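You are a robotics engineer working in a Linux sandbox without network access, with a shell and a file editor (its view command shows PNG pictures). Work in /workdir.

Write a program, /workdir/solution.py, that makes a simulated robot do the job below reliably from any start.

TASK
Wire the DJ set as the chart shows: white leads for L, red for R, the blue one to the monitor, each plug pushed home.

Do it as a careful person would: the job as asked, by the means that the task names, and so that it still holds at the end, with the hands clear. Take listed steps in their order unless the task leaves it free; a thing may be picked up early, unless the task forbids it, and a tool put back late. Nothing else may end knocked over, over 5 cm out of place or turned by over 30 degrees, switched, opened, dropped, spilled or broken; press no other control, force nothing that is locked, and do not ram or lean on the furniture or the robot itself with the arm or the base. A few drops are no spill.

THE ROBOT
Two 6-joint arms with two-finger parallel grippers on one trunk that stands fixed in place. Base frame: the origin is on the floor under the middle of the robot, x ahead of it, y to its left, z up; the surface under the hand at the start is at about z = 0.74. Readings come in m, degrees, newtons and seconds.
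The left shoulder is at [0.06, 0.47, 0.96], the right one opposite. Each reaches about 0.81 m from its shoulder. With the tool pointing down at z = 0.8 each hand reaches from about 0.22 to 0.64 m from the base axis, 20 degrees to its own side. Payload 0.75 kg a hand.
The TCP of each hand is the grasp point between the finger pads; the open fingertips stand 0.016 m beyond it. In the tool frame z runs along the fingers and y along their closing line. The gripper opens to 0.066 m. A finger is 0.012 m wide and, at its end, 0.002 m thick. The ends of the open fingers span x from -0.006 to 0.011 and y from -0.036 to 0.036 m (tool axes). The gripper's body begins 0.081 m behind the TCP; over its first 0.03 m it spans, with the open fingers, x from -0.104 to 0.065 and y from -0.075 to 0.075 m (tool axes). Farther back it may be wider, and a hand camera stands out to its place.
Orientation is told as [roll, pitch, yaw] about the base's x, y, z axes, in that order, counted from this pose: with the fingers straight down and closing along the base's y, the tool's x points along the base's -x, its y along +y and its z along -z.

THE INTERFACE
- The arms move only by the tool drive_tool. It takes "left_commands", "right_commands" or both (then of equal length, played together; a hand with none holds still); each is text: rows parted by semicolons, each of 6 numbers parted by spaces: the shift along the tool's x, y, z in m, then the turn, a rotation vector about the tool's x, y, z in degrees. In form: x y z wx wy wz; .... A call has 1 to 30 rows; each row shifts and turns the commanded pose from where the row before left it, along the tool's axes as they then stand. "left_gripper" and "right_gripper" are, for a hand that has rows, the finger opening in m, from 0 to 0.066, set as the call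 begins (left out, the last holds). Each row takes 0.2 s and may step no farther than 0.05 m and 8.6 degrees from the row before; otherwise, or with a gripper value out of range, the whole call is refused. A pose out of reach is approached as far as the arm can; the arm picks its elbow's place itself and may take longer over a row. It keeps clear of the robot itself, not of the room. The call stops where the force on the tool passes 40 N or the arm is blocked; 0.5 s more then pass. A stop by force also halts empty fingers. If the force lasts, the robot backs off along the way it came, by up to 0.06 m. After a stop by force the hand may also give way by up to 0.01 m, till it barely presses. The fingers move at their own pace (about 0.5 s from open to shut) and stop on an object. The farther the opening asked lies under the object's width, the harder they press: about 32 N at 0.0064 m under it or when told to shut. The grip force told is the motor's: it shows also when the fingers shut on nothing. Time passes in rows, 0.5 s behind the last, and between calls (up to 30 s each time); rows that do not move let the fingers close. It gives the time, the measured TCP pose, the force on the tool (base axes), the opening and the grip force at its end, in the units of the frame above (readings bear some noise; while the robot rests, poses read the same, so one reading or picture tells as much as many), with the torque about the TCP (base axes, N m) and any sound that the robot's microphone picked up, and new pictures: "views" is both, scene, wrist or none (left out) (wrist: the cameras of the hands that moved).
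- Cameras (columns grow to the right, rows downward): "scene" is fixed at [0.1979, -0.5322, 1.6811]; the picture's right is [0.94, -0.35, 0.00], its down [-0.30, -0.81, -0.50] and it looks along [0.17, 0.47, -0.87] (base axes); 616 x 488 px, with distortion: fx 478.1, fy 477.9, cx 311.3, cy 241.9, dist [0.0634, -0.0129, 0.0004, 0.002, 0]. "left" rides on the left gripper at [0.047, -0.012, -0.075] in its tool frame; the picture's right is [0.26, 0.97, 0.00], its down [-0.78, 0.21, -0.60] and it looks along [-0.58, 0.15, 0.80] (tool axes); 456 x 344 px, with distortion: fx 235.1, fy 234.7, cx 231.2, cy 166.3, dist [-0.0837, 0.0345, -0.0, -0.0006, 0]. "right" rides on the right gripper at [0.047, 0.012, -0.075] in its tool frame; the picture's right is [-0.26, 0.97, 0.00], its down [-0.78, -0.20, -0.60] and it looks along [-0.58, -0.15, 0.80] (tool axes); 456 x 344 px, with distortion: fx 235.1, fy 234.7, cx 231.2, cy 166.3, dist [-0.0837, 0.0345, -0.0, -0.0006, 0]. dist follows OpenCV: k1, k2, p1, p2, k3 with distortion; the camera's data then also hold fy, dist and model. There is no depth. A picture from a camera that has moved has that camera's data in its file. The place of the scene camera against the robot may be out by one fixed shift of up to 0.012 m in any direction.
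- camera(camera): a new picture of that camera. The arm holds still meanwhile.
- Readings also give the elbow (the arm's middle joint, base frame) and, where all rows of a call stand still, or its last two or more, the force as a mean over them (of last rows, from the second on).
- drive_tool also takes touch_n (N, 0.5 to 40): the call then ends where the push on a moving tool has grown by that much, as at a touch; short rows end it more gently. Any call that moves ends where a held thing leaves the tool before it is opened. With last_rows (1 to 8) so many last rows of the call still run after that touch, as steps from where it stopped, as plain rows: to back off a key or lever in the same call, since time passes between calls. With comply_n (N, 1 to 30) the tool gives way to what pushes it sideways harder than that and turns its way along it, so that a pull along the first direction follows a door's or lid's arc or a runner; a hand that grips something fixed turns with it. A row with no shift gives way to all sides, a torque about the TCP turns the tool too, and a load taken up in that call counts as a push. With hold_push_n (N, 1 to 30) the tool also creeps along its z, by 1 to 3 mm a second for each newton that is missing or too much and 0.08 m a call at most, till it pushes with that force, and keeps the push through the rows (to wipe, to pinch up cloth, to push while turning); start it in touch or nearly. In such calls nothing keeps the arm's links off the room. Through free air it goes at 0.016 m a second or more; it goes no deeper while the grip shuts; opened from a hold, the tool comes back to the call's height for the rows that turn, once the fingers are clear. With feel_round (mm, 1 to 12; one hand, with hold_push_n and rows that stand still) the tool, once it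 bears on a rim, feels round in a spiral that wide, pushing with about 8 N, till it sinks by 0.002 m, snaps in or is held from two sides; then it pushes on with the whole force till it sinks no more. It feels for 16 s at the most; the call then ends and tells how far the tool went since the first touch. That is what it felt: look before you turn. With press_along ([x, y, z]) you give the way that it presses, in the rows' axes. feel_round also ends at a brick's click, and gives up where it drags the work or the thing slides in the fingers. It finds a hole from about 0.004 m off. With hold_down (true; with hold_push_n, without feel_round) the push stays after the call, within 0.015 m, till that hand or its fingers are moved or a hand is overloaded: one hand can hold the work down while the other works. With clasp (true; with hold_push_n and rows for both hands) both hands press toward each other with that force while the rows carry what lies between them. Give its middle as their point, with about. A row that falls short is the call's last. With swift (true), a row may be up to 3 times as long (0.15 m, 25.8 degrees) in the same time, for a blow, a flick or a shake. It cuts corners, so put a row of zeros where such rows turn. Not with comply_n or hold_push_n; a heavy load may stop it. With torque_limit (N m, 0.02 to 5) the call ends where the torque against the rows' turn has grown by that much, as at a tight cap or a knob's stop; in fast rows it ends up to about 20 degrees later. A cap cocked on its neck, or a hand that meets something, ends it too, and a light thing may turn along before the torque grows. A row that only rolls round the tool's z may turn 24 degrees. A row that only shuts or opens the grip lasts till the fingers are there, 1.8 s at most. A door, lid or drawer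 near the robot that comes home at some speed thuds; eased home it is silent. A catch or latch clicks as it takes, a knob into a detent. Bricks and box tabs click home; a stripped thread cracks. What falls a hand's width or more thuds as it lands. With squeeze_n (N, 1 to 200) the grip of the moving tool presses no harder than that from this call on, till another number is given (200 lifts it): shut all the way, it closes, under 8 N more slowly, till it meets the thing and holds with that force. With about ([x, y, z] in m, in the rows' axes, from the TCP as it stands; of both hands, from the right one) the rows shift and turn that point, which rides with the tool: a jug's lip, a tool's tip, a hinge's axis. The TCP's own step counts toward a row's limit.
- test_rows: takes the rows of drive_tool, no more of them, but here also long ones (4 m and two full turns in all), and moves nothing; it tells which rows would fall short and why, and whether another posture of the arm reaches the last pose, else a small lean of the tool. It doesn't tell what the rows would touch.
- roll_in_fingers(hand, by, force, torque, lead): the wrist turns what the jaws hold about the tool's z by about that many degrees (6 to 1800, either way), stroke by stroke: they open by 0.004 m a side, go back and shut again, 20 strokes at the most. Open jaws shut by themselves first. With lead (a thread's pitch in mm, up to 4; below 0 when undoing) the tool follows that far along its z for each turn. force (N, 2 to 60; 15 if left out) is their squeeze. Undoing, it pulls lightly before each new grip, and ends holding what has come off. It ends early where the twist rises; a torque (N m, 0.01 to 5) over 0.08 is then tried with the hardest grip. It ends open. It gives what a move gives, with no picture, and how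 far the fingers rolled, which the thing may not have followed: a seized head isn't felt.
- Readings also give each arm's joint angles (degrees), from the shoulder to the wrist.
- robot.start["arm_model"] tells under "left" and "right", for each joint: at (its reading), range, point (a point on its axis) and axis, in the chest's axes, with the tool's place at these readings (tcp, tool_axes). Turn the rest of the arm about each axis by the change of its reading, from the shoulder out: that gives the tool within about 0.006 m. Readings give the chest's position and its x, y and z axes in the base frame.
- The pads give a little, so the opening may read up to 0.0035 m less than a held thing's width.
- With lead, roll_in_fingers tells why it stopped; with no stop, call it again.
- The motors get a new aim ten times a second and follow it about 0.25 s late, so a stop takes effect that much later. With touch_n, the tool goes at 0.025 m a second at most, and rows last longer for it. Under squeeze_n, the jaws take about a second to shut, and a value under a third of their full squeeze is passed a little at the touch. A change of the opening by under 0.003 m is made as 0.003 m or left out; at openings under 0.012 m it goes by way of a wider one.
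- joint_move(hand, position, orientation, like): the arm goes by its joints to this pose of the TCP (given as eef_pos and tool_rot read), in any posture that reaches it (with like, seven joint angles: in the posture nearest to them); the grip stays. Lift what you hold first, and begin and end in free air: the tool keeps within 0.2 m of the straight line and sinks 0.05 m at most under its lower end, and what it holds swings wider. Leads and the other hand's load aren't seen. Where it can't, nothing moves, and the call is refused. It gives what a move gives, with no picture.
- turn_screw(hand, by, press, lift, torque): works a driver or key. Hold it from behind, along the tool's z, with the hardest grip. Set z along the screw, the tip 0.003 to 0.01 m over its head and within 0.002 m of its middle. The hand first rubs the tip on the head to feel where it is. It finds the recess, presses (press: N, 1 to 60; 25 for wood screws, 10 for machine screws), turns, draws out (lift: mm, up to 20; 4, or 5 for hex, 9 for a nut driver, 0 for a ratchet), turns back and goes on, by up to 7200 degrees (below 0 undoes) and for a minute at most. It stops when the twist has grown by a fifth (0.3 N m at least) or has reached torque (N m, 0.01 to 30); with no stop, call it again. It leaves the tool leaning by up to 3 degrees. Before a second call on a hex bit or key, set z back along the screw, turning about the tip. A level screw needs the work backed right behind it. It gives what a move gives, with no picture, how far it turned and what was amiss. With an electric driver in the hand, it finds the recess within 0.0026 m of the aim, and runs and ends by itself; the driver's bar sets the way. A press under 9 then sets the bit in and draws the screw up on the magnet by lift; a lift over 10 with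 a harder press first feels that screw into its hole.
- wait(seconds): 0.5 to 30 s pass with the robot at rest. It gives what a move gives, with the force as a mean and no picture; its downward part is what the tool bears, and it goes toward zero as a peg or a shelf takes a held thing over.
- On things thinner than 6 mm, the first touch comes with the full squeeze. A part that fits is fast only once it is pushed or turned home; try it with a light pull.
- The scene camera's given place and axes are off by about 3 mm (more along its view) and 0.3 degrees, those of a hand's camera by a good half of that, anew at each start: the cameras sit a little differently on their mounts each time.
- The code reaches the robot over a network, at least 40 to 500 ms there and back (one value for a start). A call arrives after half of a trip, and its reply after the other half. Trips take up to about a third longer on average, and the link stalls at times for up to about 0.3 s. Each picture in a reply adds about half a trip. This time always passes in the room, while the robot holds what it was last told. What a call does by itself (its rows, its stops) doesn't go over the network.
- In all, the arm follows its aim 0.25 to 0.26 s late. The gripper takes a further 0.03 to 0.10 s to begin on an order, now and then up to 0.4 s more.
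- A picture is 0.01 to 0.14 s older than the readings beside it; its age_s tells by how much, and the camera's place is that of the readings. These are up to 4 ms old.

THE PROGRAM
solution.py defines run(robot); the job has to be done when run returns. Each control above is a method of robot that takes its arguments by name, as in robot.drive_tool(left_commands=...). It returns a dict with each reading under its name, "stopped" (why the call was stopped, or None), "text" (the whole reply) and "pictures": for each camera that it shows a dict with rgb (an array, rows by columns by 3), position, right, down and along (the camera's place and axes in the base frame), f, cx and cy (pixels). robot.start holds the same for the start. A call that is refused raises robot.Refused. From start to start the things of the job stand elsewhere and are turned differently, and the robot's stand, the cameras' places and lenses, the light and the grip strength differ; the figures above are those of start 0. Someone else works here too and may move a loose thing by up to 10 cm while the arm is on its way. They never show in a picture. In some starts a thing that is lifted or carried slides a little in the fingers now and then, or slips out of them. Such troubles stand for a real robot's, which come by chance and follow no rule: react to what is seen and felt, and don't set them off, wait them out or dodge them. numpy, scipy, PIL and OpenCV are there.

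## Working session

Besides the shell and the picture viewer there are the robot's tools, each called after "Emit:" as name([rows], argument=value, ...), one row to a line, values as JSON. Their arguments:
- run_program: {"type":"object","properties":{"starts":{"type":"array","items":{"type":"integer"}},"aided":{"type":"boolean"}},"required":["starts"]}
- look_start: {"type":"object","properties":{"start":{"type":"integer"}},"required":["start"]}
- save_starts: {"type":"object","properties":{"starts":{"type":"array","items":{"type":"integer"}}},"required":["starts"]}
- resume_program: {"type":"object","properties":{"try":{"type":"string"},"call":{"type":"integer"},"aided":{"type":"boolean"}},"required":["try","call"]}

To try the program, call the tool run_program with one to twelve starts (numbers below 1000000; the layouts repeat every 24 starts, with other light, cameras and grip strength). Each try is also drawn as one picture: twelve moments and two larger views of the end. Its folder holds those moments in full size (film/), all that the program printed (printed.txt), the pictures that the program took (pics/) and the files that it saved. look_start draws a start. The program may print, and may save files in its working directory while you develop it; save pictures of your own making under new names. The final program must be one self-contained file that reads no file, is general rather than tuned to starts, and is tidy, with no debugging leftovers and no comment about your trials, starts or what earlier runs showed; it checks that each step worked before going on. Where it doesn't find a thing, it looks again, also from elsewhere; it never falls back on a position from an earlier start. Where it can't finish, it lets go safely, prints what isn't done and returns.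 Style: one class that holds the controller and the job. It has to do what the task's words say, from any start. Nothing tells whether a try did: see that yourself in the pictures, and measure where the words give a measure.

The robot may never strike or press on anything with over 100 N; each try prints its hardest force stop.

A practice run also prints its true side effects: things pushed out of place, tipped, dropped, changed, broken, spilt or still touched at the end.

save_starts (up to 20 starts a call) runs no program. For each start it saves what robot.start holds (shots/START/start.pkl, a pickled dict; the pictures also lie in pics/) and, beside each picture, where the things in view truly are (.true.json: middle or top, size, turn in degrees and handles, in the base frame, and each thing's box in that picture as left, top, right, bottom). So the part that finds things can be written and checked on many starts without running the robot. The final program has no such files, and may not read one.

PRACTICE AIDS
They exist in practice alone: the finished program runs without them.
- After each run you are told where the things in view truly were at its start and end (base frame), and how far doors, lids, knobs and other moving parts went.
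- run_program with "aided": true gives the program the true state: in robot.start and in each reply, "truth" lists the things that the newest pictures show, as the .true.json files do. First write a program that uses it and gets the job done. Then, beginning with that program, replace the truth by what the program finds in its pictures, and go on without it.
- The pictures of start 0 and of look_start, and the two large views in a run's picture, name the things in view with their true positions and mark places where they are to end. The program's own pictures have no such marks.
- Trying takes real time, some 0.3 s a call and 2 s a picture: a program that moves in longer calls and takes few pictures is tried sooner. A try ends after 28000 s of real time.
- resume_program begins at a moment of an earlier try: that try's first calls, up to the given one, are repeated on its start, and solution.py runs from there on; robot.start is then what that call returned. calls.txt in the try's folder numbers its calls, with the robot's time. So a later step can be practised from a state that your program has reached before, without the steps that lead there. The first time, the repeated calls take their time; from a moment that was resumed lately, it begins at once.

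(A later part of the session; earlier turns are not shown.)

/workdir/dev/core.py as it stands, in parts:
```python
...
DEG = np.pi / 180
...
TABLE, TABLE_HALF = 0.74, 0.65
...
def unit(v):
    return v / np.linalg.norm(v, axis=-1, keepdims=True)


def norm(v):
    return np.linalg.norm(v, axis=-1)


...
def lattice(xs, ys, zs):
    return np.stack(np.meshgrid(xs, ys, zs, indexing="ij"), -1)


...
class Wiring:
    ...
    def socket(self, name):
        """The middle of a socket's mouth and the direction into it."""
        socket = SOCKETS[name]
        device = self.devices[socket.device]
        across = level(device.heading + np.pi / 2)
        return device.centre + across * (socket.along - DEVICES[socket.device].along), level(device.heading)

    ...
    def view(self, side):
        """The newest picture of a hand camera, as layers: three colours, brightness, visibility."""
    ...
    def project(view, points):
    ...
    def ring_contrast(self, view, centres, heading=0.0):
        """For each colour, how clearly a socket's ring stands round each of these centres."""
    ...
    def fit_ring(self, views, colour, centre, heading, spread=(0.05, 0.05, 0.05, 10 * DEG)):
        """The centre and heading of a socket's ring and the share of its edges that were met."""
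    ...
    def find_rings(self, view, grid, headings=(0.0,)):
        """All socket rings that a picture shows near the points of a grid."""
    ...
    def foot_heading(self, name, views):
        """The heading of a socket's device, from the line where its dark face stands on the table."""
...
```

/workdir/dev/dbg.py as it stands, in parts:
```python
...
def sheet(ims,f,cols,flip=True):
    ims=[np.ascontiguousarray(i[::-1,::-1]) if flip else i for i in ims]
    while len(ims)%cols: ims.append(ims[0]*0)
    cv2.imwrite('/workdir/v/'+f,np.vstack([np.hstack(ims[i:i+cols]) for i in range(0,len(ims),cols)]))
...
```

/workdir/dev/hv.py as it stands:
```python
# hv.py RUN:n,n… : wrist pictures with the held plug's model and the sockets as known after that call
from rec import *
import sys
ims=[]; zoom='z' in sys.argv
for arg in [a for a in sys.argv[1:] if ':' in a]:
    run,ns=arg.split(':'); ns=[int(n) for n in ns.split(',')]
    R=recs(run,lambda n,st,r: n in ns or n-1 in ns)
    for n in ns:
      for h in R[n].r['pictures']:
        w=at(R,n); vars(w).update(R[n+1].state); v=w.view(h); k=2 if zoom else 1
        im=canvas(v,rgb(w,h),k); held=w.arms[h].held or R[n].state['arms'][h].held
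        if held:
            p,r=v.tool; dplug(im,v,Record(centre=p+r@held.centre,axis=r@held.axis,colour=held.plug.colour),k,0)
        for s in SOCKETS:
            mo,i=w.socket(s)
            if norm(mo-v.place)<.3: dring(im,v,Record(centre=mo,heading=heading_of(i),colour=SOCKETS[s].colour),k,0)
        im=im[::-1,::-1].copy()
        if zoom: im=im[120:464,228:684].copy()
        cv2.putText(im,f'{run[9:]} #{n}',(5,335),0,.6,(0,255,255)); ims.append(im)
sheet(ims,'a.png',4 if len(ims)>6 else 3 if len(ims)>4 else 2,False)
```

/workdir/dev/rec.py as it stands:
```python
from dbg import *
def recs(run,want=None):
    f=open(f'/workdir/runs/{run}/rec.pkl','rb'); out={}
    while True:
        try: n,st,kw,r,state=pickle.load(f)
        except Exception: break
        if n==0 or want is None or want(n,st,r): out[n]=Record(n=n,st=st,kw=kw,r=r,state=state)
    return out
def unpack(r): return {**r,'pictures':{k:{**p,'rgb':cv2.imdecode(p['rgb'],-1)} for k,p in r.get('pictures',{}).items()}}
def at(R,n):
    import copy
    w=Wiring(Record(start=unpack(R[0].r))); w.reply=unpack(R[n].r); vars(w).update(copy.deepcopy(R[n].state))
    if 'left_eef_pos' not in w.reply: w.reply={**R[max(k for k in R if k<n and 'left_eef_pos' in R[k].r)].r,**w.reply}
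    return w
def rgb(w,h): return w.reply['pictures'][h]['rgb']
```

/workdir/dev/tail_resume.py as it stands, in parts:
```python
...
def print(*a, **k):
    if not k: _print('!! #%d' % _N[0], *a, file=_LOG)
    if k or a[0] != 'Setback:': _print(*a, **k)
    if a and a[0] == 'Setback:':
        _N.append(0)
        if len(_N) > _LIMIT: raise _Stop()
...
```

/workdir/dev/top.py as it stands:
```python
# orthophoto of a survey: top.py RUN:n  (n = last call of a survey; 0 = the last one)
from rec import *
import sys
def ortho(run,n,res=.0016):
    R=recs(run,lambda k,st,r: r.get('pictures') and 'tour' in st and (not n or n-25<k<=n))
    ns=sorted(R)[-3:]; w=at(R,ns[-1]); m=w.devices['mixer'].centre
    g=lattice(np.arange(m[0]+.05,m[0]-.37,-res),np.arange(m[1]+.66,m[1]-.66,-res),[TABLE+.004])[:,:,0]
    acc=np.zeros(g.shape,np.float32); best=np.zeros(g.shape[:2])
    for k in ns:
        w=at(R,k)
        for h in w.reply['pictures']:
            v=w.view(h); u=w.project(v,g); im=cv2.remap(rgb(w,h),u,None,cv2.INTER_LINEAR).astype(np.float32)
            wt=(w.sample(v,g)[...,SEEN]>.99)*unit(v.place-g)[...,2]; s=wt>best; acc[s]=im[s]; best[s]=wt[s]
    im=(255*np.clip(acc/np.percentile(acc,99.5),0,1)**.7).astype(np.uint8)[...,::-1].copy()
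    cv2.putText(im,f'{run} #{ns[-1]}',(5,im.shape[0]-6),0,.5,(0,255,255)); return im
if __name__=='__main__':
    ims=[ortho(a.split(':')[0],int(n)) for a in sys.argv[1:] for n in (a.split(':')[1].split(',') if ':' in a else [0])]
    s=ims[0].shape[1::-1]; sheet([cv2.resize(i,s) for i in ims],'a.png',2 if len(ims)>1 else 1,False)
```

View /workdir/v/a.png

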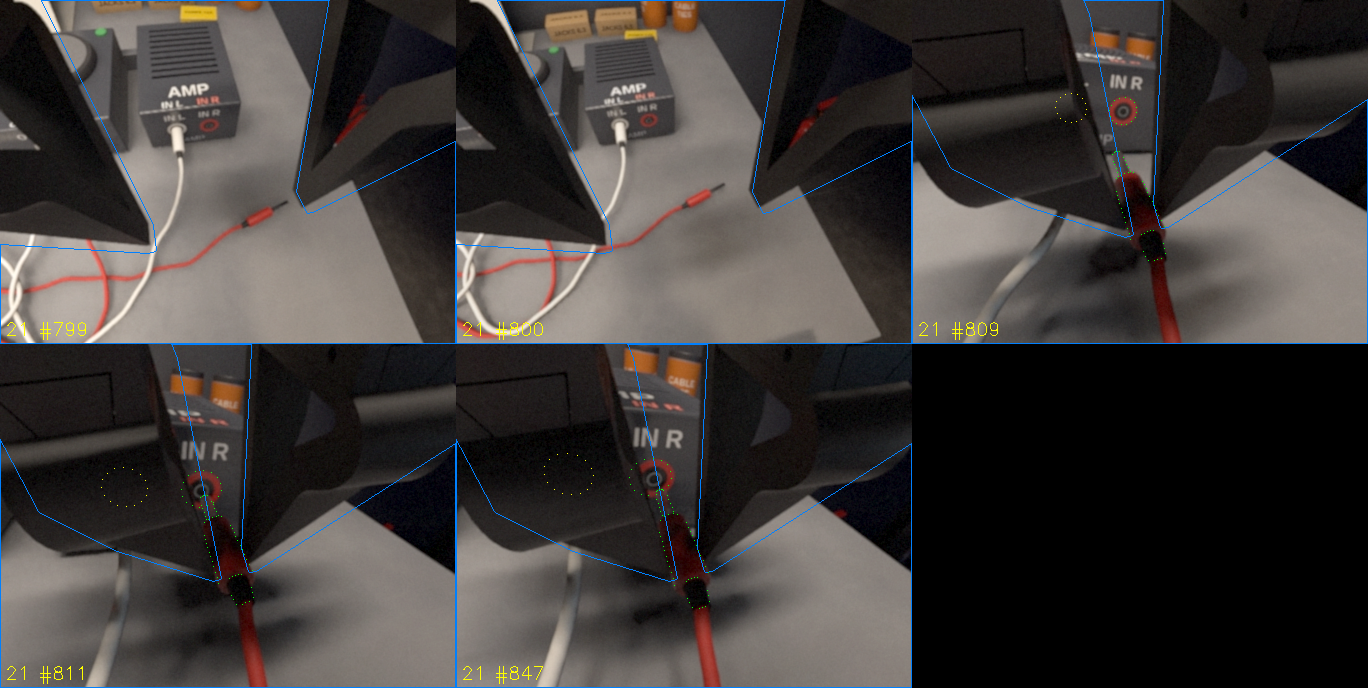

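```bash
cd /workdir; cat src/20_vision.py
```

```text
    # ---- Pictures ----

    def view(self, side):
        """The newest picture of a hand camera, as layers: three colours, brightness, visibility."""
        arm, picture = self.arms[side], self.reply["pictures"][side]
        axes = Rotation.from_matrix(np.column_stack([picture[k] for k in ("right", "down", "along")]))
        rotation = axes.as_matrix() @ arm.mount[1].T
        q = self.inverse(side, picture["position"] - rotation @ arm.mount[0], rotation, self.joints(side))
        view = Record(side=side, q=q, dist=picture["dist"], focal=np.array([picture["f"], picture["fy"]]),
                      middle=np.array([picture["cx"], picture["cy"]]))
        self.place_camera(view)
        rgb = picture["rgb"].astype(np.float32)
        lit = rgb[::4, ::4].reshape(-1, 3)
        lit = lit[lit[:, 1] >= np.percentile(lit[:, 1], 60)] + 1
        red, green, blue = cv2.split(rgb / np.median(lit / lit[:, 1:2], axis=0))
        view.layers = np.dstack([np.minimum(np.minimum(red, green), blue), red - np.maximum(green, blue),
                                 blue - red, np.maximum(np.maximum(red, green), blue), np.ones_like(red)])
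        for sense in (1, -1):
            self.hide_finger(view, sense)
        return view

    def hide(self, view, corners):
        """Mark what lies behind the hull of these corners as not seen."""
        seen = np.ascontiguousarray(view.layers[..., SEEN])
        cv2.fillConvexPoly(seen, cv2.convexHull(self.project(view, corners).astype(np.int32)), 0)
        view.layers[..., SEEN] = seen

    def hide_finger(self, view, sense):
        place, rotation = view.tool
        self.hide(view, place + (FINGER + Y * self.reply[view.side + "_opening"] / 2) * [1, sense, 1] @ rotation.T)

    def hide_plug(self, view, centre, axis, bare=True):
        """Mark what lies behind a plug, and behind its pin if that is bare, as not seen."""
        spokes = np.array([turn(axis * k * np.pi / 4) @ unit(np.cross(axis, Z)) for k in range(8)])
        for *ends, radius in ((CONE_END, BODY_HALF, BODY_RADIUS), (BODY_HALF, PIN_TIP, PIN_RADIUS))[:1 + bare]:
            self.hide(view, np.vstack([centre + axis * end + spokes * (radius + 0.0008) for end in ends]))

    def place_camera(self, view):
        arm = self.arms[view.side]
        place, rotation = view.tool = self.forward(view.side, view.q + arm.offset)
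        view.place = place + rotation @ (arm.mount[0] + arm.mount_shift)
        view.axes = rotation @ turn(arm.mount_turn) @ arm.mount[1]

    @staticmethod
    def project(view, points):
        local = (points - view.place).astype(np.float32) @ view.axes.astype(np.float32)
        depth = np.maximum(local[..., 2], 1e-3)
        x, y = np.clip(local[..., 0] / depth, -4, 4), np.clip(local[..., 1] / depth, -4, 4)
        k1, k2, p1, p2 = view.dist[:4]
        square = np.minimum(x * x + y * y, 2.5)
        gain = 1 + square * (k1 + square * k2) + 2 * (p1 * y + p2 * x)
        return np.stack([(x * gain + p2 * square) * view.focal[0] + view.middle[0],
                         (y * gain + p1 * square) * view.focal[1] + view.middle[1]], -1).astype(np.float32)

    def sample(self, view, points):
        """The layers where these points appear; all zero outside the picture."""
        pixels = self.project(view, points).reshape(-1, 2)
        count = len(pixels)
        pixels = np.pad(pixels, ((0, 256 - count % 256), (0, 0))).reshape(-1, 256, 2)
        values = cv2.remap(view.layers, pixels, None, cv2.INTER_LINEAR).reshape(-1, 5)
        return values[:count].reshape(points.shape[:-1] + (5,))

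    def fit_edges(self, views, outline, start, prior, spans):
        """Fit a model's outline to the edges in pictures; its parameters and the share of edges met.

        outline(parameters, eye) gives points, their tangents, the directions in which their layer
        falls, their layers and whether the fall may also be a rise.  prior gives scaled residuals.
        """
        x, steps = np.array(start, float), np.linspace(-1, 1, 25)
        for span in spans:
            planes, weights, visible = [], [], []
            for view in views:
                points, tangents, falls, layers, either = outline(x, view.place)
                across = unit(np.cross(tangents, points - view.place))
                across *= np.sign(np.sum(across * falls, axis=1))[:, None]
                pixel = norm(points - view.place) / view.focal[0]
                reach = np.maximum(span, 2.5 * pixel)
                probes = points[:, None] + (across * reach[:, None])[:, None] * steps[:, None]
                gap = (across * 0.8 * pixel[:, None])[:, None]
                inner, outer = self.sample(view, probes - gap), self.sample(view, probes + gap)
                index = np.arange(len(points))
                fall = (inner - outer)[index, :, layers]
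                fall = np.where(either[:, None], np.abs(fall), fall)
                fall /= (inner + outer)[:, :, BRIGHT].mean(axis=1, keepdims=True) / 2 + 15
                clear = np.minimum(inner, outer)[..., SEEN] > 0.99
                fall *= clear
                best = np.clip(np.argmax(fall * (1 - 0.5 * steps**2), axis=1), 1, len(steps) - 2)
                around = np.abs(steps - steps[best, None]) * reach[:, None] < 1.3 * pixel[:, None]
                peak = np.maximum(fall - 0.6 * fall[index, best, None], 0) * around + 1e-9 * around
                found = points + across * (reach * (peak @ steps) / peak.sum(axis=1))[:, None]
                planes.append(unit(np.cross(tangents, found - view.place)))
                visible.append(clear[:, len(steps) // 2])
                weights.append(np.clip((fall[index, best] - 0.03) / 0.15, 0, 1) * visible[-1])
            weights, visible = np.concatenate(weights), np.concatenate(visible)

            def misses(p):
                return np.concatenate([np.sum(plane * unit(outline(p, view.place)[0] - view.place), axis=1)
                                       * view.focal[0] for view, plane in zip(views, planes)])

            miss, bias = misses(x), prior(x)
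            nudges = np.eye(len(x)) * 1e-5
            slope = np.array([misses(x + n) - miss for n in nudges]).T / 1e-5
            pull = np.array([prior(x + n) - bias for n in nudges]).T / 1e-5
            change = np.zeros(len(x))
            for scale in (4.0, 2.0, 1.0, 0.7, 0.7):
                trust = weights / (1 + ((miss + slope @ change) / scale)**2)**2
                change = -np.linalg.solve((slope.T * trust) @ slope + pull.T @ pull,
                                          (slope.T * trust) @ miss + pull.T @ bias)
            x += change
        met = (np.abs(miss + slope @ change) < 1.0) & (weights > 0.3)
        return x, met.sum() / max(visible.sum(), 0.5 * len(visible))

    # ---- Sockets in pictures ----

    def ring_contrast(self, view, centres, heading=0.0):
        """For each colour, how clearly a socket's ring stands round each of these centres."""
        angles = np.arange(12) * 30 * DEG
        spokes = np.outer(np.cos(angles), level(heading + np.pi / 2)) + np.outer(np.sin(angles), Z)
        inner, ring, outer = (self.sample(view, centres[:, None] + spokes * r) for r in (0.0062, 0.0105, 0.0152))
        contrast = (ring - np.maximum(inner, outer))[..., :3] / (ring[..., BRIGHT, None] + 15)
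        seen = ring[..., SEEN] > 0.99
        contrast = np.sort(np.where(seen[..., None], contrast, 0.1), axis=1)
        return contrast[:, :8].mean(axis=1) * (seen.sum(axis=1) >= 7)[:, None]

    def fit_ring(self, views, colour, centre, heading, spread=(0.05, 0.05, 0.05, 10 * DEG)):
        """The centre and heading of a socket's ring and the share of its edges that were met."""
        angles = np.tile(np.arange(32) * np.pi / 16, 2)
        radii, senses = np.repeat([RING_INNER, RING_OUTER], 32), np.repeat([-1, 1], 32)

        def outline(p, _):
            across = level(p[3] + np.pi / 2)
            spokes = np.outer(np.cos(angles), across) + np.outer(np.sin(angles), Z)
            return (p[:3] + spokes * radii[:, None], np.cross(level(p[3]), spokes), spokes * senses[:, None],
                    np.full(64, COLOURS.index(colour)), np.zeros(64, bool))

        start = np.r_[centre, heading]
        x, share = self.fit_edges(views, outline, start, lambda p: (p - start) / spread, (0.003, 0.002, 0.001))
        return Record(colour=colour, centre=x[:3], heading=x[3], share=share)

    def find_rings(self, view, grid, headings=(0.0,)):
        """All socket rings that a picture shows near the points of a grid."""
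        grid = grid.reshape(-1, 3)
        grid = grid[(norm(grid - view.place) < 0.42) & (unit(grid - view.place)[:, 0] > 0.4)]
        top, hole = self.sample(view, grid + Z * 0.0105), self.sample(view, grid + Z * 0.0062)
        grid = grid[(top - hole)[:, :3].max(axis=1) > 0.1 * (top[:, BRIGHT] + 15)]
        contrast, rings = np.stack([self.ring_contrast(view, grid, h) for h in headings], axis=1), []
        while len(grid) and contrast.max() > 0.1:
            best, heading, colour = np.unravel_index(contrast.argmax(), contrast.shape)
            ring = self.fit_ring([view], COLOURS[colour], grid[best], headings[heading])
            if ring.share > 0.6 and abs(ring.centre[2] - grid[best, 2]) < 0.03:
                rings.append(ring)
            contrast[norm(np.cross(grid - view.place, unit(grid[best] - view.place))) < 0.016] = 0
        return rings

    def foot_heading(self, name, views):
        """The heading of a socket's device, from the line where its dark face stands on the table."""
        socket, headings = SOCKETS[name], np.arange(-45, 46) * DEG
        device = DEVICES[socket.device]
        line = lattice(np.arange(-10, 11) * 0.001, np.linspace(-0.9, 0.9, 25) * device.half, [0.0])[:, :, 0]
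        line[..., 1] += device.along - socket.along
        foot = np.array([line @ turn(Z * h).T for h in headings]) + np.r_[self.socket(name)[0][:2], TABLE]
        score = np.zeros(len(headings))
        for view in views:
            sight = unit(foot - view.place)
            step = unit(Z - sight * sight[..., 2:]) * norm(foot - view.place)[..., None] * 1.2 / view.focal[0]
            table, face = self.sample(view, foot - step), self.sample(view, foot + step)
            fall = (table - face)[..., BRIGHT] / (table[..., BRIGHT] + 15) * (np.minimum(table, face)[..., SEEN] > 0.99)
            score += np.clip(fall, -0.1, 0.35).mean(axis=2).max(axis=1)**3
        return headings[score.argmax()]

    def search(self, name, views, reach, headings):
        """Look for a socket this far round its known place and note where it is; the views that show it."""
        socket, mouth, steps = SOCKETS[name], self.socket(name)[0], np.arange(-reach, reach, 0.002)
        grid = mouth + lattice(steps, steps, [0.0]).reshape(-1, 3)
        for other, twin in SOCKETS.items():
            if other != name and twin.colour == socket.colour:
                grid = grid[norm(grid - mouth) < 0.9 * norm(grid - self.socket(other)[0])]
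        found = [(view, self.seen_at(view, self.sighting(view, ring.centre), mouth[2]), ring.share)
                 for view in views for ring in self.find_rings(view, grid, headings)
                 if ring.colour == socket.colour and abs(ring.centre[2] - mouth[2]) < 0.014]
        if found:
            best = max(found, key=lambda f: f[2] - norm(f[1] - f[0].place) - 2 * norm(f[1] - mouth))[1]
            self.devices[socket.device].centre += best - mouth
        return [view for view, centre, _ in found if norm(centre - best) < 0.012]

    def locate(self, name, views):
        """Find in wide views where a socket's device stands and how it is turned; False if it isn't seen."""
        showing = self.search(name, views, 0.12, np.arange(-3, 4) * 13 * DEG)
        if showing:
            device, mouth = self.devices[SOCKETS[name].device], self.socket(name)[0]
            device.heading = self.foot_heading(name, [view for view in views if norm(view.place - mouth) < 0.42])
            device.centre += mouth - self.socket(name)[0]
        return bool(showing) and self.refine(name, showing, 0.001)

    def refine(self, name, views, rise=0.004):
        """Fit a socket's ring, which may be this much higher, and note where it is; False if it doesn't fit."""
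        mouth, inward = self.socket(name)
        ring = self.fit_ring(views, SOCKETS[name].colour, mouth, heading_of(inward), (0.01, 0.01, rise, 0.001))
        if ring.share > 0.5:
            self.devices[SOCKETS[name].device].centre += ring.centre - mouth
        return ring.share > 0.5

    # ---- Plugs in pictures ----

    @staticmethod
    def plug_outline(centre, axis, eye, colour, bare=True, shaded=False):
        """The outline of a plug for fit_edges, with its pin if that is bare; shaded, white may look dark."""
        side = unit(np.cross(axis, eye - centre))
        top = np.cross(side, axis)
        behind = np.sign((centre - eye) @ axis)
        tint, either, parts = COLOURS.index(colour), shaded and colour == "white", []
        body, cone, pin = (np.linspace(*span) / 1000 for span in ((-15, 15, 11), (-26, -22, 3), (26, 41, 5)))
        for sense in (side, -side):
            edges = ((body, BODY_RADIUS, sense, tint, either),
                     (cone, 0.0028 + 0.16 * (cone - CONE_END), -sense, BRIGHT, False),
                     (pin, PIN_RADIUS, sense, BRIGHT, True))
            parts += [(np.outer(along, axis) + np.outer(radius, sense), axis, *edge)
                      for along, radius, *edge in edges[:2 + bare]]
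        neck = 0.0043 if (centre - axis * BODY_HALF - eye) @ axis > 0 else BODY_RADIUS - 0.0003
        for along, radius, degrees, *edge in (
                (BODY_HALF - 0.0003, behind * (BODY_RADIUS - 0.0003), (-40, -20, 0, 20, 40), axis, tint, either),
                (-BODY_HALF, neck, (-30, -15, 0, 15, 30), -axis, BRIGHT, False),
                (CONE_END, 0.0026, (-25, 0, 25), axis, BRIGHT, False)):
            angles = np.array(degrees) * DEG
            spokes = np.outer(np.cos(angles), top) + np.outer(np.sin(angles), side)
            tangents = side + np.outer(np.tan(angles), -top) * (np.sign(radius) * 0.8)
            parts.append((along * axis + radius * spokes, tangents, *edge))
        ball = (PIN_TIP - PIN_RADIUS) * axis
        ahead = unit(np.cross(eye - centre - ball, side))
        angles = np.array([-40, -20, 0, 20, 40]) * DEG
        spokes = np.outer(np.cos(angles), ahead) + np.outer(np.sin(angles), side)
        parts += [(ball + PIN_RADIUS * spokes, np.cross(spokes, eye - centre - ball), spokes, BRIGHT, True)] * bare
        points, tangents, falls = (np.vstack([np.broadcast_to(part[k], part[0].shape) for part in parts])
                                   for k in range(3))
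        counts = [len(part[0]) for part in parts]
        return (centre + points, tangents, falls, *(np.repeat([part[k] for part in parts], counts) for k in (3, 4)))

    def plug_likeness(self, view, colour, centres, axes):
        """How much the picture looks like a plug of this colour at each of these poses."""
        side = unit(np.cross(axes, view.place - centres))
        top = np.cross(side, axes)
        spots = np.array([(t, s, 0) for t in (-13, -7, 0, 7, 14) for s in (-4.4, 4.4)]
                         + [(t, s, 0) for t in (-13, -4, 4, 13) for s in (-9.3, 9.3)]
                         + [(-22, 0, 3), (-25, 0, 3), (24, 0, 0), (31, 0, 0), (38, 0, 0)]
                         + [(-32, s, 2) for s in (-1.5, 0, 1.5)]) / 1000
        values = self.sample(view, centres[:, None] + spots @ np.stack([axes, side, top], axis=1))
        tint, bright, seen = values[..., COLOURS.index(colour)], values[..., BRIGHT], values[..., SEEN] > 0.99
        body = np.sort(tint[:, :10], axis=1)[:, 1:8].mean(axis=1)
        flank = np.sort(tint[:, 10:18], axis=1)[:, 2:7].mean(axis=1)
        glow = bright[:, :10].mean(axis=1) + 15
        pin = np.median(tint[:, 20:23], axis=1)
        stands_out = np.minimum(body - flank, body - pin) / glow
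        dark_cone = 1 - (bright[:, 18:20].mean(axis=1) + 15) / glow
        cord = (tint[:, 23:].max(axis=1) - np.maximum(pin, tint[:, 18:20].mean(axis=1))) / glow * seen[:, 24]
        likeness = np.minimum(stands_out, 0.35) + 0.3 * stands_out + 0.6 * dark_cone + 0.4 * np.clip(cord, -0.3, 0.5)
        return likeness * (stands_out > 0.08) * seen[:, :10].all(axis=1) * seen[:, 18:21].all(axis=1)

    def fit_plug(self, view, colour, centre, axis, up=Z, spread=(0.02, 0.02, 0.003, 20 * DEG, 4 * DEG), **looks):
        """The pose of a plug near the given one and the share of its edges that were met.

        The spread is that of its shifts along, across and up, of its turn and of its pitch.
        """
        across = unit(np.cross(up, axis))
        frame = np.array([axis, across, np.cross(axis, across)])

        def pose(p):
            return centre + p[:3] @ frame, unit(axis + p[3:] @ frame[1:])

        x, share = self.fit_edges([view], lambda p, eye: self.plug_outline(*pose(p), eye, colour, **looks),
                                  np.zeros(5), lambda p: p / spread, (0.004, 0.002, 0.001))
        return Record(colour=colour, centre=pose(x)[0], axis=pose(x)[1], share=share,
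                      likeness=self.plug_likeness(view, colour, *(v[None] for v in pose(x)))[0])

    def table_map(self, view, grid, strict=False):
        """How strongly each colour stands out on a grid of 1.5 mm; strictly, white has to outshine the lit table."""
        flat = self.sample(view, grid)
        known = (flat[..., SEEN] > 0.99) & (unit(view.place - grid)[..., 2] > 0.4)
        white = np.where(known, flat[..., 0], np.median(flat[..., 0][known]) if known.any() else 0)
        white = cv2.GaussianBlur(white.clip(0, 255).astype(np.uint8), (0, 0), 1.0)
        ground = cv2.morphologyEx(white, cv2.MORPH_OPEN, np.ones((17, 17)))
        flat[..., 0] -= np.maximum(ground, cv2.medianBlur(white, 35)) if strict else ground
        return flat[..., :3] / (flat[..., BRIGHT, None] + 15) * known[..., None]

    def clutter(self, view, grid):
        """How surely a cord or a plug lies on each cell of such a grid, from 0 to 1."""
        return np.clip((self.table_map(view, grid, True).max(axis=2) - 0.13) / 0.1, 0, 1)

    def find_plugs(self, view, colours=COLOURS):
        """All plugs that a picture shows lying on the table."""
        grid = lattice(np.arange(0.12, 0.62, 0.0015), view.place[1] + np.arange(-0.36, 0.36, 0.0015),
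                       [TABLE + BODY_RADIUS])[:, :, 0]
        tints = self.table_map(view, grid)
        for name, device in self.devices.items():
            local = (grid - device.centre) @ turn(Z * device.heading)
            tints[(local[..., 0] > -0.004) & (np.abs(local[..., 1]) < DEVICES[name].half + 0.01)] = 0
        headings, shifts = (g.ravel() for g in np.meshgrid(np.arange(0, 360, 10) * DEG, np.arange(-6, 7) * 0.0025))
        axes, plugs = np.column_stack([np.cos(headings), np.sin(headings), 0 * headings]), []
        for colour in colours:
            thick = cv2.erode(tints[..., COLOURS.index(colour)], cv2.getStructuringElement(cv2.MORPH_ELLIPSE, (7, 7)))
            thick = cv2.GaussianBlur(thick, (0, 0), 1.2)
            for _ in range(30):
                cell = np.unravel_index(thick.argmax(), thick.shape)
                if thick[cell] < (0.08 if colour == "white" else 0.18):
                    break
                thick[norm(grid - grid[cell]) < 0.009] = 0
                centres = grid[cell] + axes * shifts[:, None]
                likeness = self.plug_likeness(view, colour, centres, axes)
                best = likeness.argmax()
                if likeness[best] < 0.45:
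                    continue
                opposite = np.argmax(likeness * (axes @ axes[best] < -0.9))
                fits = [self.fit_plug(view, colour, centres[k], axes[k])
                        for k in {best, opposite} if likeness[k] > likeness[best] - 0.25]
                plug = max(fits, key=lambda fit: fit.share + fit.likeness)
                if plug.share > 0.45 and plug.likeness > 0.45 and not any(
                        norm(plug.centre - p.centre) < 0.01 for p in plugs):
                    plugs.append(plug)
                    offset = grid - plug.centre
                    thick[(np.abs(offset @ plug.axis) < 0.022) & (norm(np.cross(offset, plug.axis)) < 0.007)] = 0
        return plugs
```

```bash
cd /workdir/dev; sed -n '/^#779 /,/^#799 /p' ../runs/029_start21/log.txt | grep -v "err " | cut -c1-130; cat > t27.py <<'EOF'
from rec import *
R=recs('029_start21',lambda n,st,r: 790<n<805)
name='AMP IN R'; views=[]
for n in range(791,804):
    w=at(R,n)
    if 'right' in w.reply['pictures']:
        v=w.view('right'); views.append(v); m=np.array([.5253,-.4764,.7822])
        grid=m+lattice(np.arange(-.02,.02,.002),np.arange(-.02,.02,.002),[0.]).reshape(-1,3)
        c=np.stack([w.ring_contrast(v,grid,h) for h in np.arange(-3,4)*13*DEG],1)[...,1]
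        f=w.fit_ring([v],'red',m,0.)
        print(n,R[n].st,'dist %.3f'%norm(m-v.place),'dir',unit(m-v.place)[0].round(2),'contrast',c.max().round(2),'fit',f.centre.round(4),round(f.heading/DEG),round(f.share,2),[ (r.colour,r.share) for r in w.find_rings(v,grid,np.arange(-3,4)*13*DEG)])
w.devices['amp'].centre+=m-w.socket(name)[0]
print(w.foot_heading(name,views[-5:])/DEG)
EOF
OMP_NUM_THREADS=1 python3 t27.py
```

```text
#779 t1878.5 check>travel>move r[ 455.5 -397.7  835. ] F[-2  0  2] o49.8 PIC  
== INSPECT AMP IN L in gap -24.1
#780 t1880.0 check>move r[ 470.7 -408.8  823.5] F[-5  0  2] o23.8   
#781 t1882.0 check>feel r[ 471.8 -406.4  796. ] F[2 1 3] o23.8   
#782 t1883.5 check>grip r[ 471.1 -409.6  795.4] F[ 0 -3  4] o7.0   
#783 t1884.7 check>push r[ 471.6 -409.9  795. ] F[-16  -3  10] o7.0   
  tip gap -26.1 miss [-0.2 -1.7  0.5] force 0
#784 t1886.0 check>push r[ 472.4 -410.1  795. ] F[-21   3   6] o7.0   
  tip gap -26.9 miss [-0.3 -2.7  0.4] force 4
#785 t1887.2 check>push r[ 472.5 -410.3  795.2] F[-27   1   2] o7.0   
  tip gap -27.0 miss [-0.3 -2.8  0.5] force 8
#786 t1888.5 check>push r[ 475.9 -414.1  797. ] F[-23   0  -2] o7.2   
  tip gap -30.7 miss [-0.7 -6.7  2.5] force 12
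#787 t1889.8 check>push r[ 477.7 -415.1  796.9] F[-27  -1  -2] o7.2   
  tip gap -32.5 miss [-0.8 -7.5  2. ] force 12
#788 t1891.0 check>push r[ 478.1 -415.2  796.8] F[-28   0   0] o7.2   
  tip gap -32.9 miss [-0.8 -8.   1.9] force 12
#789 t1892.2 check>push r[ 480.8 -420.9  796.9] F[-27   0  -2] o7.4  HEARD snap 
  tip gap -36.1 miss [ -1.5 -14.    2.5] force 16
#790 t1893.3 check>ease_off r[ 480.5 -420.6  797. ] F[-1 -2 -5] o7.4   
#791 t1894.8 check>release>grip r[ 479.9 -420.1  796.6] F[-1  0 -1] o26.4   
#792 t1897.4 check>release>move r[ 455.3 -395.6  894.2] F[-1  0 -4] o26.4   
#793 t1900.3 survey>tour>move l[ 237.8  426.2 1002.7] F[-2  1 -2] o65.8 r[ 237.5 -106.1 1005.7] F[-5 -6 -2] o65.9 PIC  
#794 t1902.4 survey>tour>move l[ 237.8  264.6 1004.3] F[-3  3 -1] o65.8 r[ 241.  -303.2  998.8] F[4 4 1] o65.9 PIC  
#795 t1904.6 survey>tour>move l[ 246.6   98.  1005.4] F[-4  6 -3] o65.8 r[ 245.6 -493.4  998.6] F[-4  1 -3] o65.9 PIC  
  NOTE pR:392,-521,-73
  locate AMP IN R False [ 514.  -466.6  784.3] -6
#796 t1908.1 survey>find_devices>look_at>travel>move l[ 238.4  425.3 1004.8] F[4 0 1] o65.8   
#797 t1909.6 survey>find_devices>look_at>travel>move r[ 298.2 -453.9  972.3] F[0 0 2] o65.9 PIC  
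  locate AMP IN R False [ 514.  -466.6  784.3] -6
#798 t1910.8 survey>find_devices>look_at>travel>move r[ 282.3 -454.7  969.9] F[5 2 1] o65.9 PIC  
  locate AMP IN R False [ 514.  -466.6  784.3] -6
#799 t1912.5 survey>find_devices>look_at>travel>move r[ 357.5 -450.7  968.5] F[-6 -1 -2] o65.9 PIC  
793 survey>tour>move dist 0.578 dir 0.53 contrast 0.0 fit [ 0.53 -0.48  0.78] 0 0.0 []
794 survey>tour>move dist 0.468 dir 0.65 contrast 0.15 fit [ 0.5  -0.46  0.81] -5 0.5 []
795 survey>tour>move dist 0.429 dir 0.71 contrast 0.18 fit [ 0.5  -0.48  0.81] 0 0.5 []
797 survey>find_devices>look_at>travel>move dist 0.382 dir 0.71 contrast 0.17 fit [ 0.5  -0.47  0.8 ] -1 0.5 []
798 survey>find_devices>look_at>travel>move dist 0.393 dir 0.73 contrast 0.18 fit [ 0.5  -0.47  0.8 ] -1 0.5 []
799 survey>find_devices>look_at>travel>move dist 0.337 dir 0.59 contrast 0.13 fit [ 0.51 -0.47  0.8 ] -2 0.5 []
800 look_at>travel>move dist 0.380 dir 0.71 contrast 0.19 fit [ 0.5  -0.47  0.8 ] 0 0.5 []
801 find_devices>look_at>travel>move dist 0.383 dir 0.71 contrast 0.17 fit [ 0.5  -0.47  0.8 ] -1 0.5 []
802 find_devices>look_at>travel>move dist 0.393 dir 0.73 contrast 0.18 fit [ 0.5  -0.47  0.8 ] -1 0.5 []
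803 find_devices>look_at>travel>move dist 0.340 dir 0.59 contrast 0.11 fit [ 0.51 -0.47  0.8 ] -1 0.5 []
-1.0
```

```bash
cd /workdir/dev; cat > t28.py <<'EOF'
import sys,re,glob
for d in sorted(glob.glob(f'/workdir/runs/{sys.argv[1]}*')):
    out=[];seen={}
    for l in open(d+'/log.txt'):
        m=re.match(r'  (ring|locate) (AMP IN .|MONITOR IN) (True|False) \[\s*(\S+)\s+(\S+)\s+(\S+)\s*\] (\S+)',l)
        if m:
            k=m[2][0]+m[2][-1]; t=(k,'%.0f,%.0f,%.0f'%(float(m[4]),float(m[5]),float(m[7])) if m[3]=='True' else 'F')
            if m[1]=='locate' or k not in seen or l.strip().endswith(' 3'):
                s=('L:' if m[1]=='locate' else '')+' '.join(t)
                if (m[1]=='locate' or l.strip().endswith(' 3')) and (not out or out[-1]!=s): out.append(s)
            seen[k]=1
        m=re.match(r'== RESULT (AMP IN .|MONITOR IN) (\S+) device \[\s*(\S+)\s+(\S+)',l)
        if m: out.append('->%s %.0f'%(m[2],float(m[3])))
    print(d[-7:],' | '.join(out[:16]))
EOF
python3 t28.py 029; python3 t28.py 017
```

```text
start10 L:MN 530,508,-1 | L:AL 513,-262,-1 | MN 529,508,-1 | ->home 529 | AL 511,-262,-1 | ->home 519 | L:AR F | AR 518,-309,-1 | ->home 527
start12 L:MN 435,421,13 | L:AL 486,-348,1
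start13 L:MN 488,368,23 | L:AL 521,-408,0 | L:MN F | L:MN 502,353,21 | MN 503,354,21 | ->home 503 | AL 520,-407,0 | ->home 518 | AR 520,-452,0 | ->home 519
start14 MN 540,516,2 | L:MN 540,516,2 | L:AL 575,-252,1 | MN 538,517,2 | ->home 537 | AL 574,-252,1 | ->home 577 | L:AR F | L:AR 576,-297,-1 | AR 576,-296,-1 | ->home 575
start15 L:MN 508,362,9 | L:AL 504,-407,-4 | MN 510,363,9 | ->home 510 | AL 503,-406,-4 | ->home 500 | L:AR F | L:AR 499,-452,-5 | AR 500,-452,-5 | ->home 501
start16 L:MN 496,367,2 | AL 536,-399,0 | L:AL 536,-399,0
start17 L:MN 521,363,0 | L:AL 525,-400,1 | MN 521,363,0 | ->home 520 | AL 523,-400,1 | ->home 522 | AR 525,-444,1 | ->home 524
start19 L:MN 515,464,9 | AL 525,-303,0 | L:AL 525,-303,0 | MN 520,464,9 | ->home 519 | AL 526,-303,0 | ->home 524 | L:AR F | L:AR 525,-349,0 | AR 526,-348,0 | ->home 525
start20 L:MN 524,460,1 | AL 520,-311,-5 | L:AL 520,-311,-5 | MN F | L:MN 516,508,-14 | MN 515,509,-14 | ->home 515 | AL 519,-310,-5 | ->home 515 | AR 516,-355,-5 | ->home 517
start21 L:MN 494,357,4 | AL 507,-412,-6 | L:AL 507,-412,-6 | MN 494,356,4 | ->home 526 | AL 505,-412,-6 | ->in 512 | L:AR F | AR 525,-476,-6 | L:AR F | AR 528,-477,-6 | L:AR F | AR 526,-476,-6 | L:AR F | AR 525,-476,-6 | AR 524,-476,-6
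_start4 MN 527,359,-2 | L:MN 527,359,-2 | L:AL 524,-402,0 | MN 527,358,-2 | ->home 526 | AL 525,-403,0 | ->home 523 | L:AR F | AR 525,-448,0 | ->home 525
_start9 MN 527,358,-1 | L:MN 527,358,-1 | L:AL 525,-403,1 | MN 527,358,-1 | ->home 527 | AL 523,-403,1 | ->home 528 | L:AR F | AR 525,-449,1 | ->home 524
_start1 L:MN 559,514,7 | L:AL 567,-261,0 | MN 561,514,7 | ->home 561 | AL 570,-261,0 | ->home 568 | AR 566,-306,0 | ->home 566
start11 L:MN 472,359,-2 | L:AL 522,-407,1 | MN 473,359,-2 | ->home 472 | AL 521,-407,1 | ->home 520 | AR 520,-452,1 | ->home 523
start12 L:MN 434,422,13 | L:AL 486,-347,1 | L:MN 427,437,9
start16 L:MN 496,367,1 | AL 537,-400,0 | L:AL 537,-400,0 | AL 543,-402,0 | L:AL F | L:AR F | L:AL 538,-399,0 | AL 536,-400,0 | ->home 534 | AR 536,-445,0 | ->home 535 | MN 496,366,1 | ->home 496
start18 L:MN 582,510,-2 | L:AL 581,-253,0 | MN 583,509,-2 | ->home 582 | AL 580,-253,0 | ->home 582 | AR 582,-298,0 | ->home 581
start23 L:MN 550,544,36 | L:AL 553,-208,-6 | MN 551,544,36 | ->home 551 | AL 552,-208,-6 | ->home 547 | L:AR F | L:AR 546,-254,-7 | AR 548,-253,-7 | ->home 550
_start3 L:MN 525,460,-1 | AL 494,-308,-5 | L:AL 494,-308,-5 | MN 526,459,-1 | ->home 526 | AL 494,-308,-5 | ->home 490 | L:AR 488,-353,-7 | AR 491,-353,-7 | ->home 493
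_start4 MN 527,359,-1 | L:MN 527,359,-1 | L:AL 525,-403,1 | AL 524,-403,1 | ->home 523 | L:AR F | AR 526,-448,1 | ->home 525
_start5 L:MN 501,468,-1 | AL 502,-309,1 | L:AL 502,-309,1 | MN 502,467,-1 | ->home 502 | AL 503,-309,1 | ->home 520 | L:AR F | AR 526,-358,1 | ->home 525
_start6 L:MN 524,457,-2 | L:AL 518,-306,-1 | MN 525,456,-2 | ->home 524 | AL 517,-306,-1 | ->home 514 | AR 516,-351,-1 | ->home 516
_start7 L:MN 528,458,-2 | AL 527,-304,1 | L:AL 527,-304,1 | AL 526,-304,1 | ->home 524 | AR 526,-349,1 | ->home 525 | MN 530,458,-2 | ->home 529
_start8 L:MN 527,366,-1 | L:AL 513,-399,-4 | MN 526,366,-1 | ->home 526 | AL 511,-398,-4 | ->home 529 | L:AR F | AR 527,-448,-4 | ->home 528
```

```bash
cd /workdir/dev; cat > t27.py <<'EOF'
from rec import *
R=recs('029_start21',lambda n,st,r: 735<n<805)
ims=[]
for n in (740,799,800):
  w=at(R,n); v=w.view('right')
  for z in (TABLE,.826):
    g=lattice(np.arange(.72,.44,-.0007),np.arange(-.28,-.58,-.0007),[z])[:,:,0]
    im=cv2.remap(rgb(w,'right'),w.project(v,g),None,cv2.INTER_LINEAR); im=(255*np.clip(im/150,0,1)**.7).astype(np.uint8)[...,::-1].copy()
    for x in (.5,.55,.6,.65): cv2.line(im,(0,int((.72-x)/.0007)),(430,int((.72-x)/.0007)),(0,255,255),1)
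    cv2.putText(im,f'#{n} z {z}',(5,390),0,.6,(0,255,255)); ims.append(im)
sheet([ims[i] for i in (0,2,4,1,3,5)],'a.png',3,False)
EOF
OMP_NUM_THREADS=1 python3 t27.py
```

```text
(no output)
```

View /workdir/v/a.png

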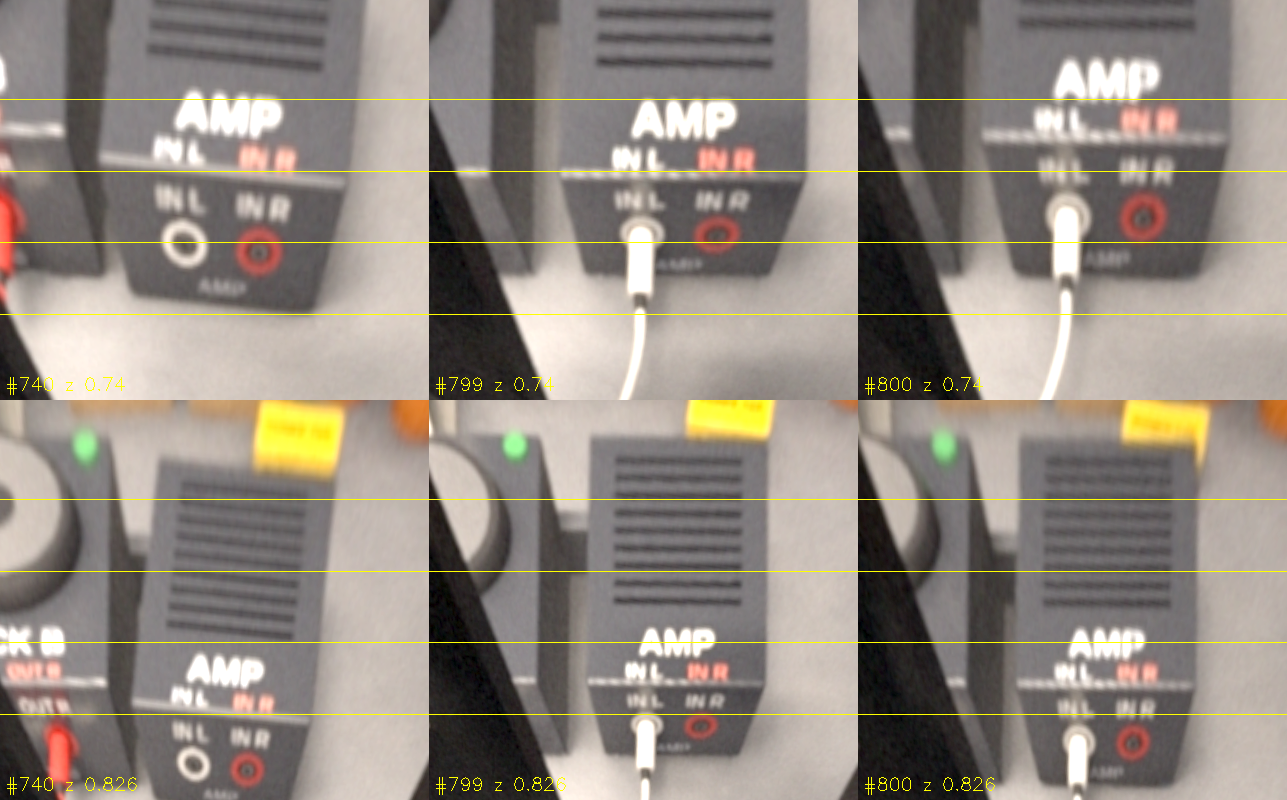

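```bash
cd /workdir/dev; python3 ins.py 029 | cut -c1-330 | grep -v "pR" | head -70; python3 hv.py 029_start16:404,419,437,438,439,486
```

```text
-- 029_start10
   plain, snapped at 20 12 20 8 12 20 36 20 16 8 20 12 16 20
-- 029_start12
   plain, snapped at
-- 029_start13
   plain, snapped at 16 12 12 28 8 12 16 12 16 8 12 20 12 20
-- 029_start14
   506 l MON home 0:1(-1,-4) 4:0(-1,-4) / 0:-4 0:-8 0:-10 4:-12 4:-16 4:-18 4:-19 8:-20 12:-21 16:-24 16:-28 16:-31!
   plain, snapped at 20 8 20 20 20 16 12 20 12 20 16 16 20
-- 029_start15
   plain, snapped at 16 20 12 20 12 8 12 20 8 4 20 16 4 16
-- 029_start16
   444 r 2L - 0:7 4:6 / 0:2 4:-2 4:-2(-1,-3) / 0:4 4:4 / 0:-1 4:-4 4:-6(-0,-3) 4:-6(-0,-3) 4:-6(-0,-3) 8:-6(-0,-3) 12:-6(-0,-4) / 0:3 4:3 / 0:-4 4:-4 4:-4 8:-4 12:-5 /
   plain, snapped at 12 16 12 20 16 16
-- 029_start17
   plain, snapped at 16 20 12 8 20 12 16 20 16 8 12 12 16 12
-- 029_start19
   390 r mR home 0:-5 0:-9 0:-10 4:-11 8:-12 12:-12 16:-12 / 0:-6 0:-8 0:-8 4:-9 4:-9 8:-9 12:-9 16:-16 4:-17 8:-17 12:-18 16:-18 20:-21 20:-24 20:-26 20:-28!
   plain, snapped at 16 8 20 16 12 16 16 16 8 12 12 20 16
-- 029_start20
   plain, snapped at 12 16 12 8 12 20 16 16 8 16 8 20 12 12
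-- 029_start21
   753 r pL in 0:-6 0:-7 0:-9 4:-11 4:-14 4:-16 4:-17 8:-19 8:-21 12:-22 12:-23 16:-25 16:-26 16:-28 16:-32 16:-37 16:-27 20:-28 24:-30(-5,-3) 24:-31(-6,-2) 28:-33(-10,-3) 28:-35(-11,-3)
   plain, snapped at 20 8 8 12 16 24 16 8 20 16 12 20
-- 029_start4
   327 r mL in 0:-6 0:-8 0:-11 4:-14 4:-16 4:-17 8:-19 8:-21 12:-22 12:-23(-0,-3) 16:-24(-0,-3) 20:-24(0,-3) 24:-27(0,-3) 24:-30(0,-3) 24:-32(0,-3) STOP 28:-32(-0,-3)
   plain, snapped at 12 16 20 16 12 16 8 12 16 16 16 16 16
-- 029_start9
   245 r mL in 0:-6 0:-9 0:-11 4:-14 4:-16 4:-18 4:-20 4:-21 8:-22 12:-22(-0,-3) 16:-23(-0,-3) 20:-23(-1,-3) 24:-25(-0,-3) 24:-27(-0,-3) STOP 28:-28(-1,-3)
   245 r mL - STOP
   453 l aR in 0:-7 0:-10 4:-13 4:-14 4:-15 8:-16 8:-18 8:-20 8:-20 12:-22 12:-22 16:-23 20:-23 24:-27 24:-34(5,0)
   plain, snapped at 8 8 16 16 24 20 16 12 20 8 20 16
```

View /workdir/v/a.png

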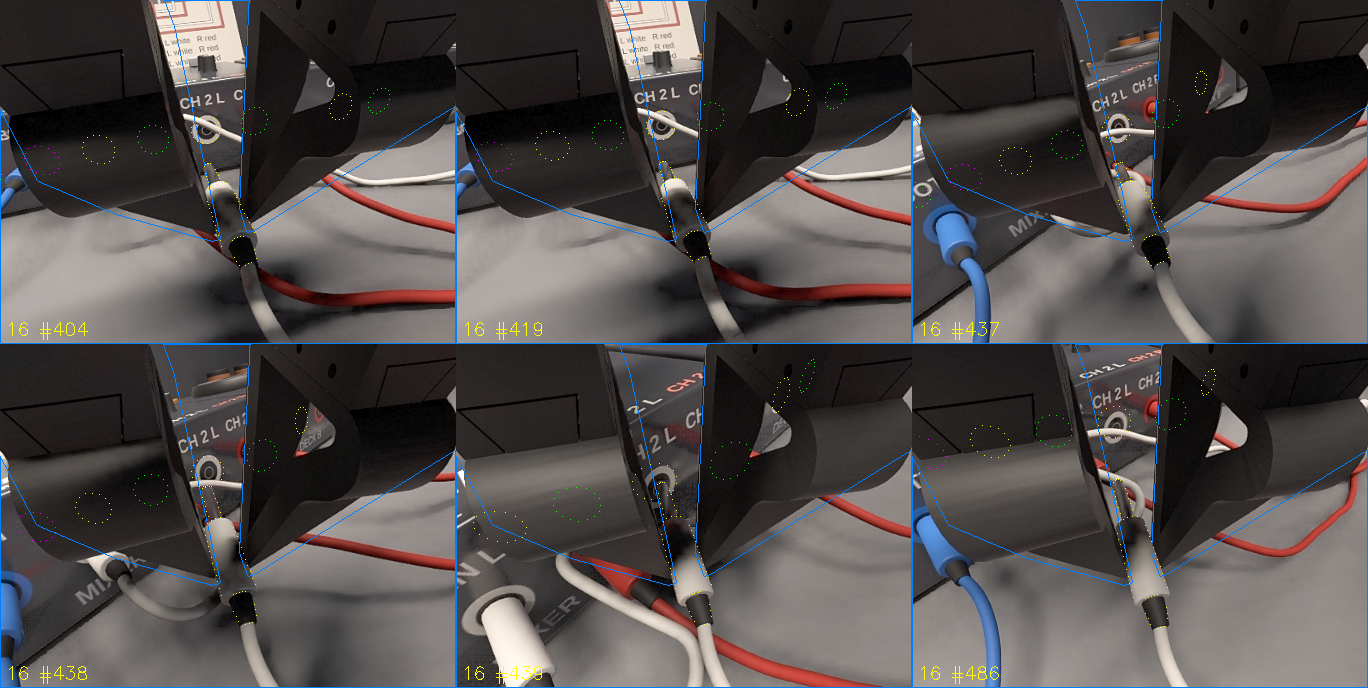

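```bash
cd /workdir/dev; grep "== NEXT\|!!" ../runs/029_start16/log.txt | cut -c1-100 | sed -n 10,36p; python3 top.py 029_start16:14,236,264,297,327,372,397,493
```

```text
== NEXT #152 aL:390,402,89 draw missing
== NEXT #165 pR:423,-209,-89 draw missing
== NEXT #178 pR:413,-420,-88 draw missing
== NEXT #191 pL:491,-365,-91 draw missing
== NEXT #204 pL:450,-498,-91 draw missing
== NEXT #217 pL:451,-572,-90 draw missing
== NEXT #230 pL:450,-547,-91 draw missing
== NEXT #243 1L:380,0,-92 ease 0.97 missing
== NEXT #269 mL:479,-50,87 ease 0.81 missing
== NEXT #300 2R:340,-74,92 ease 0.97 missing
== NEXT #327 mR:409,-73,91 ease 0.97 missing
!! #337 Setback: the fingers did not get a red plug alone
== NEXT #340 mR:409,-85,89 ease 0.97 missing
== NEXT #370 BOO:326,3,-90 ease 0.89 missing
== NEXT #397 2L:293,-76,89 ease 0.97 missing
!! #404 Setback: the socket CH 2 L is not seen
== NEXT #413 2L:395,-68,25 ease 0.97 missing
!! #419 Setback: the socket CH 2 L is not seen
== NEXT #431 2L:395,-67,25 ease 0.93 missing
!! #486 Setback: the socket CH 2 L is not seen
== NEXT #493 2L:547,111,-4 ease -3.91 missing
!! #493 Setback: a white plug is out of reach
== NEXT #509 bL:279,-458,-87 draw missing 2L:547,111,-4?
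!! #511 Setback: a white plug is not where it was
== NEXT #528 2L:279,-458,-87 tug missing bL:279,-458,-87?
== NEXT #552 bL:280,-459,-85 draw missing 2L:283,-398,-93?
!! #553 Setback: a white plug is not where it wasTraceback (most recent call last):
  File "/workdir/dev/top.py", line 17, in <module>
    ims=[ortho(a.split(':')[0],int(n)) for a in sys.argv[1:] for n in (a.split(':')[1].split(',') if ':' in a else [0])]
         ~~~~~^^^^^^^^^^^^^^^^^^^^^^^^
  File "/workdir/dev/top.py", line 6, in ortho
    ns=sorted(R)[-3:]; w=at(R,ns[-1]); m=w.devices['mixer'].centre
                                         ~~~~~~~~~^^^^^^^^^
KeyError: 'mixer'
```

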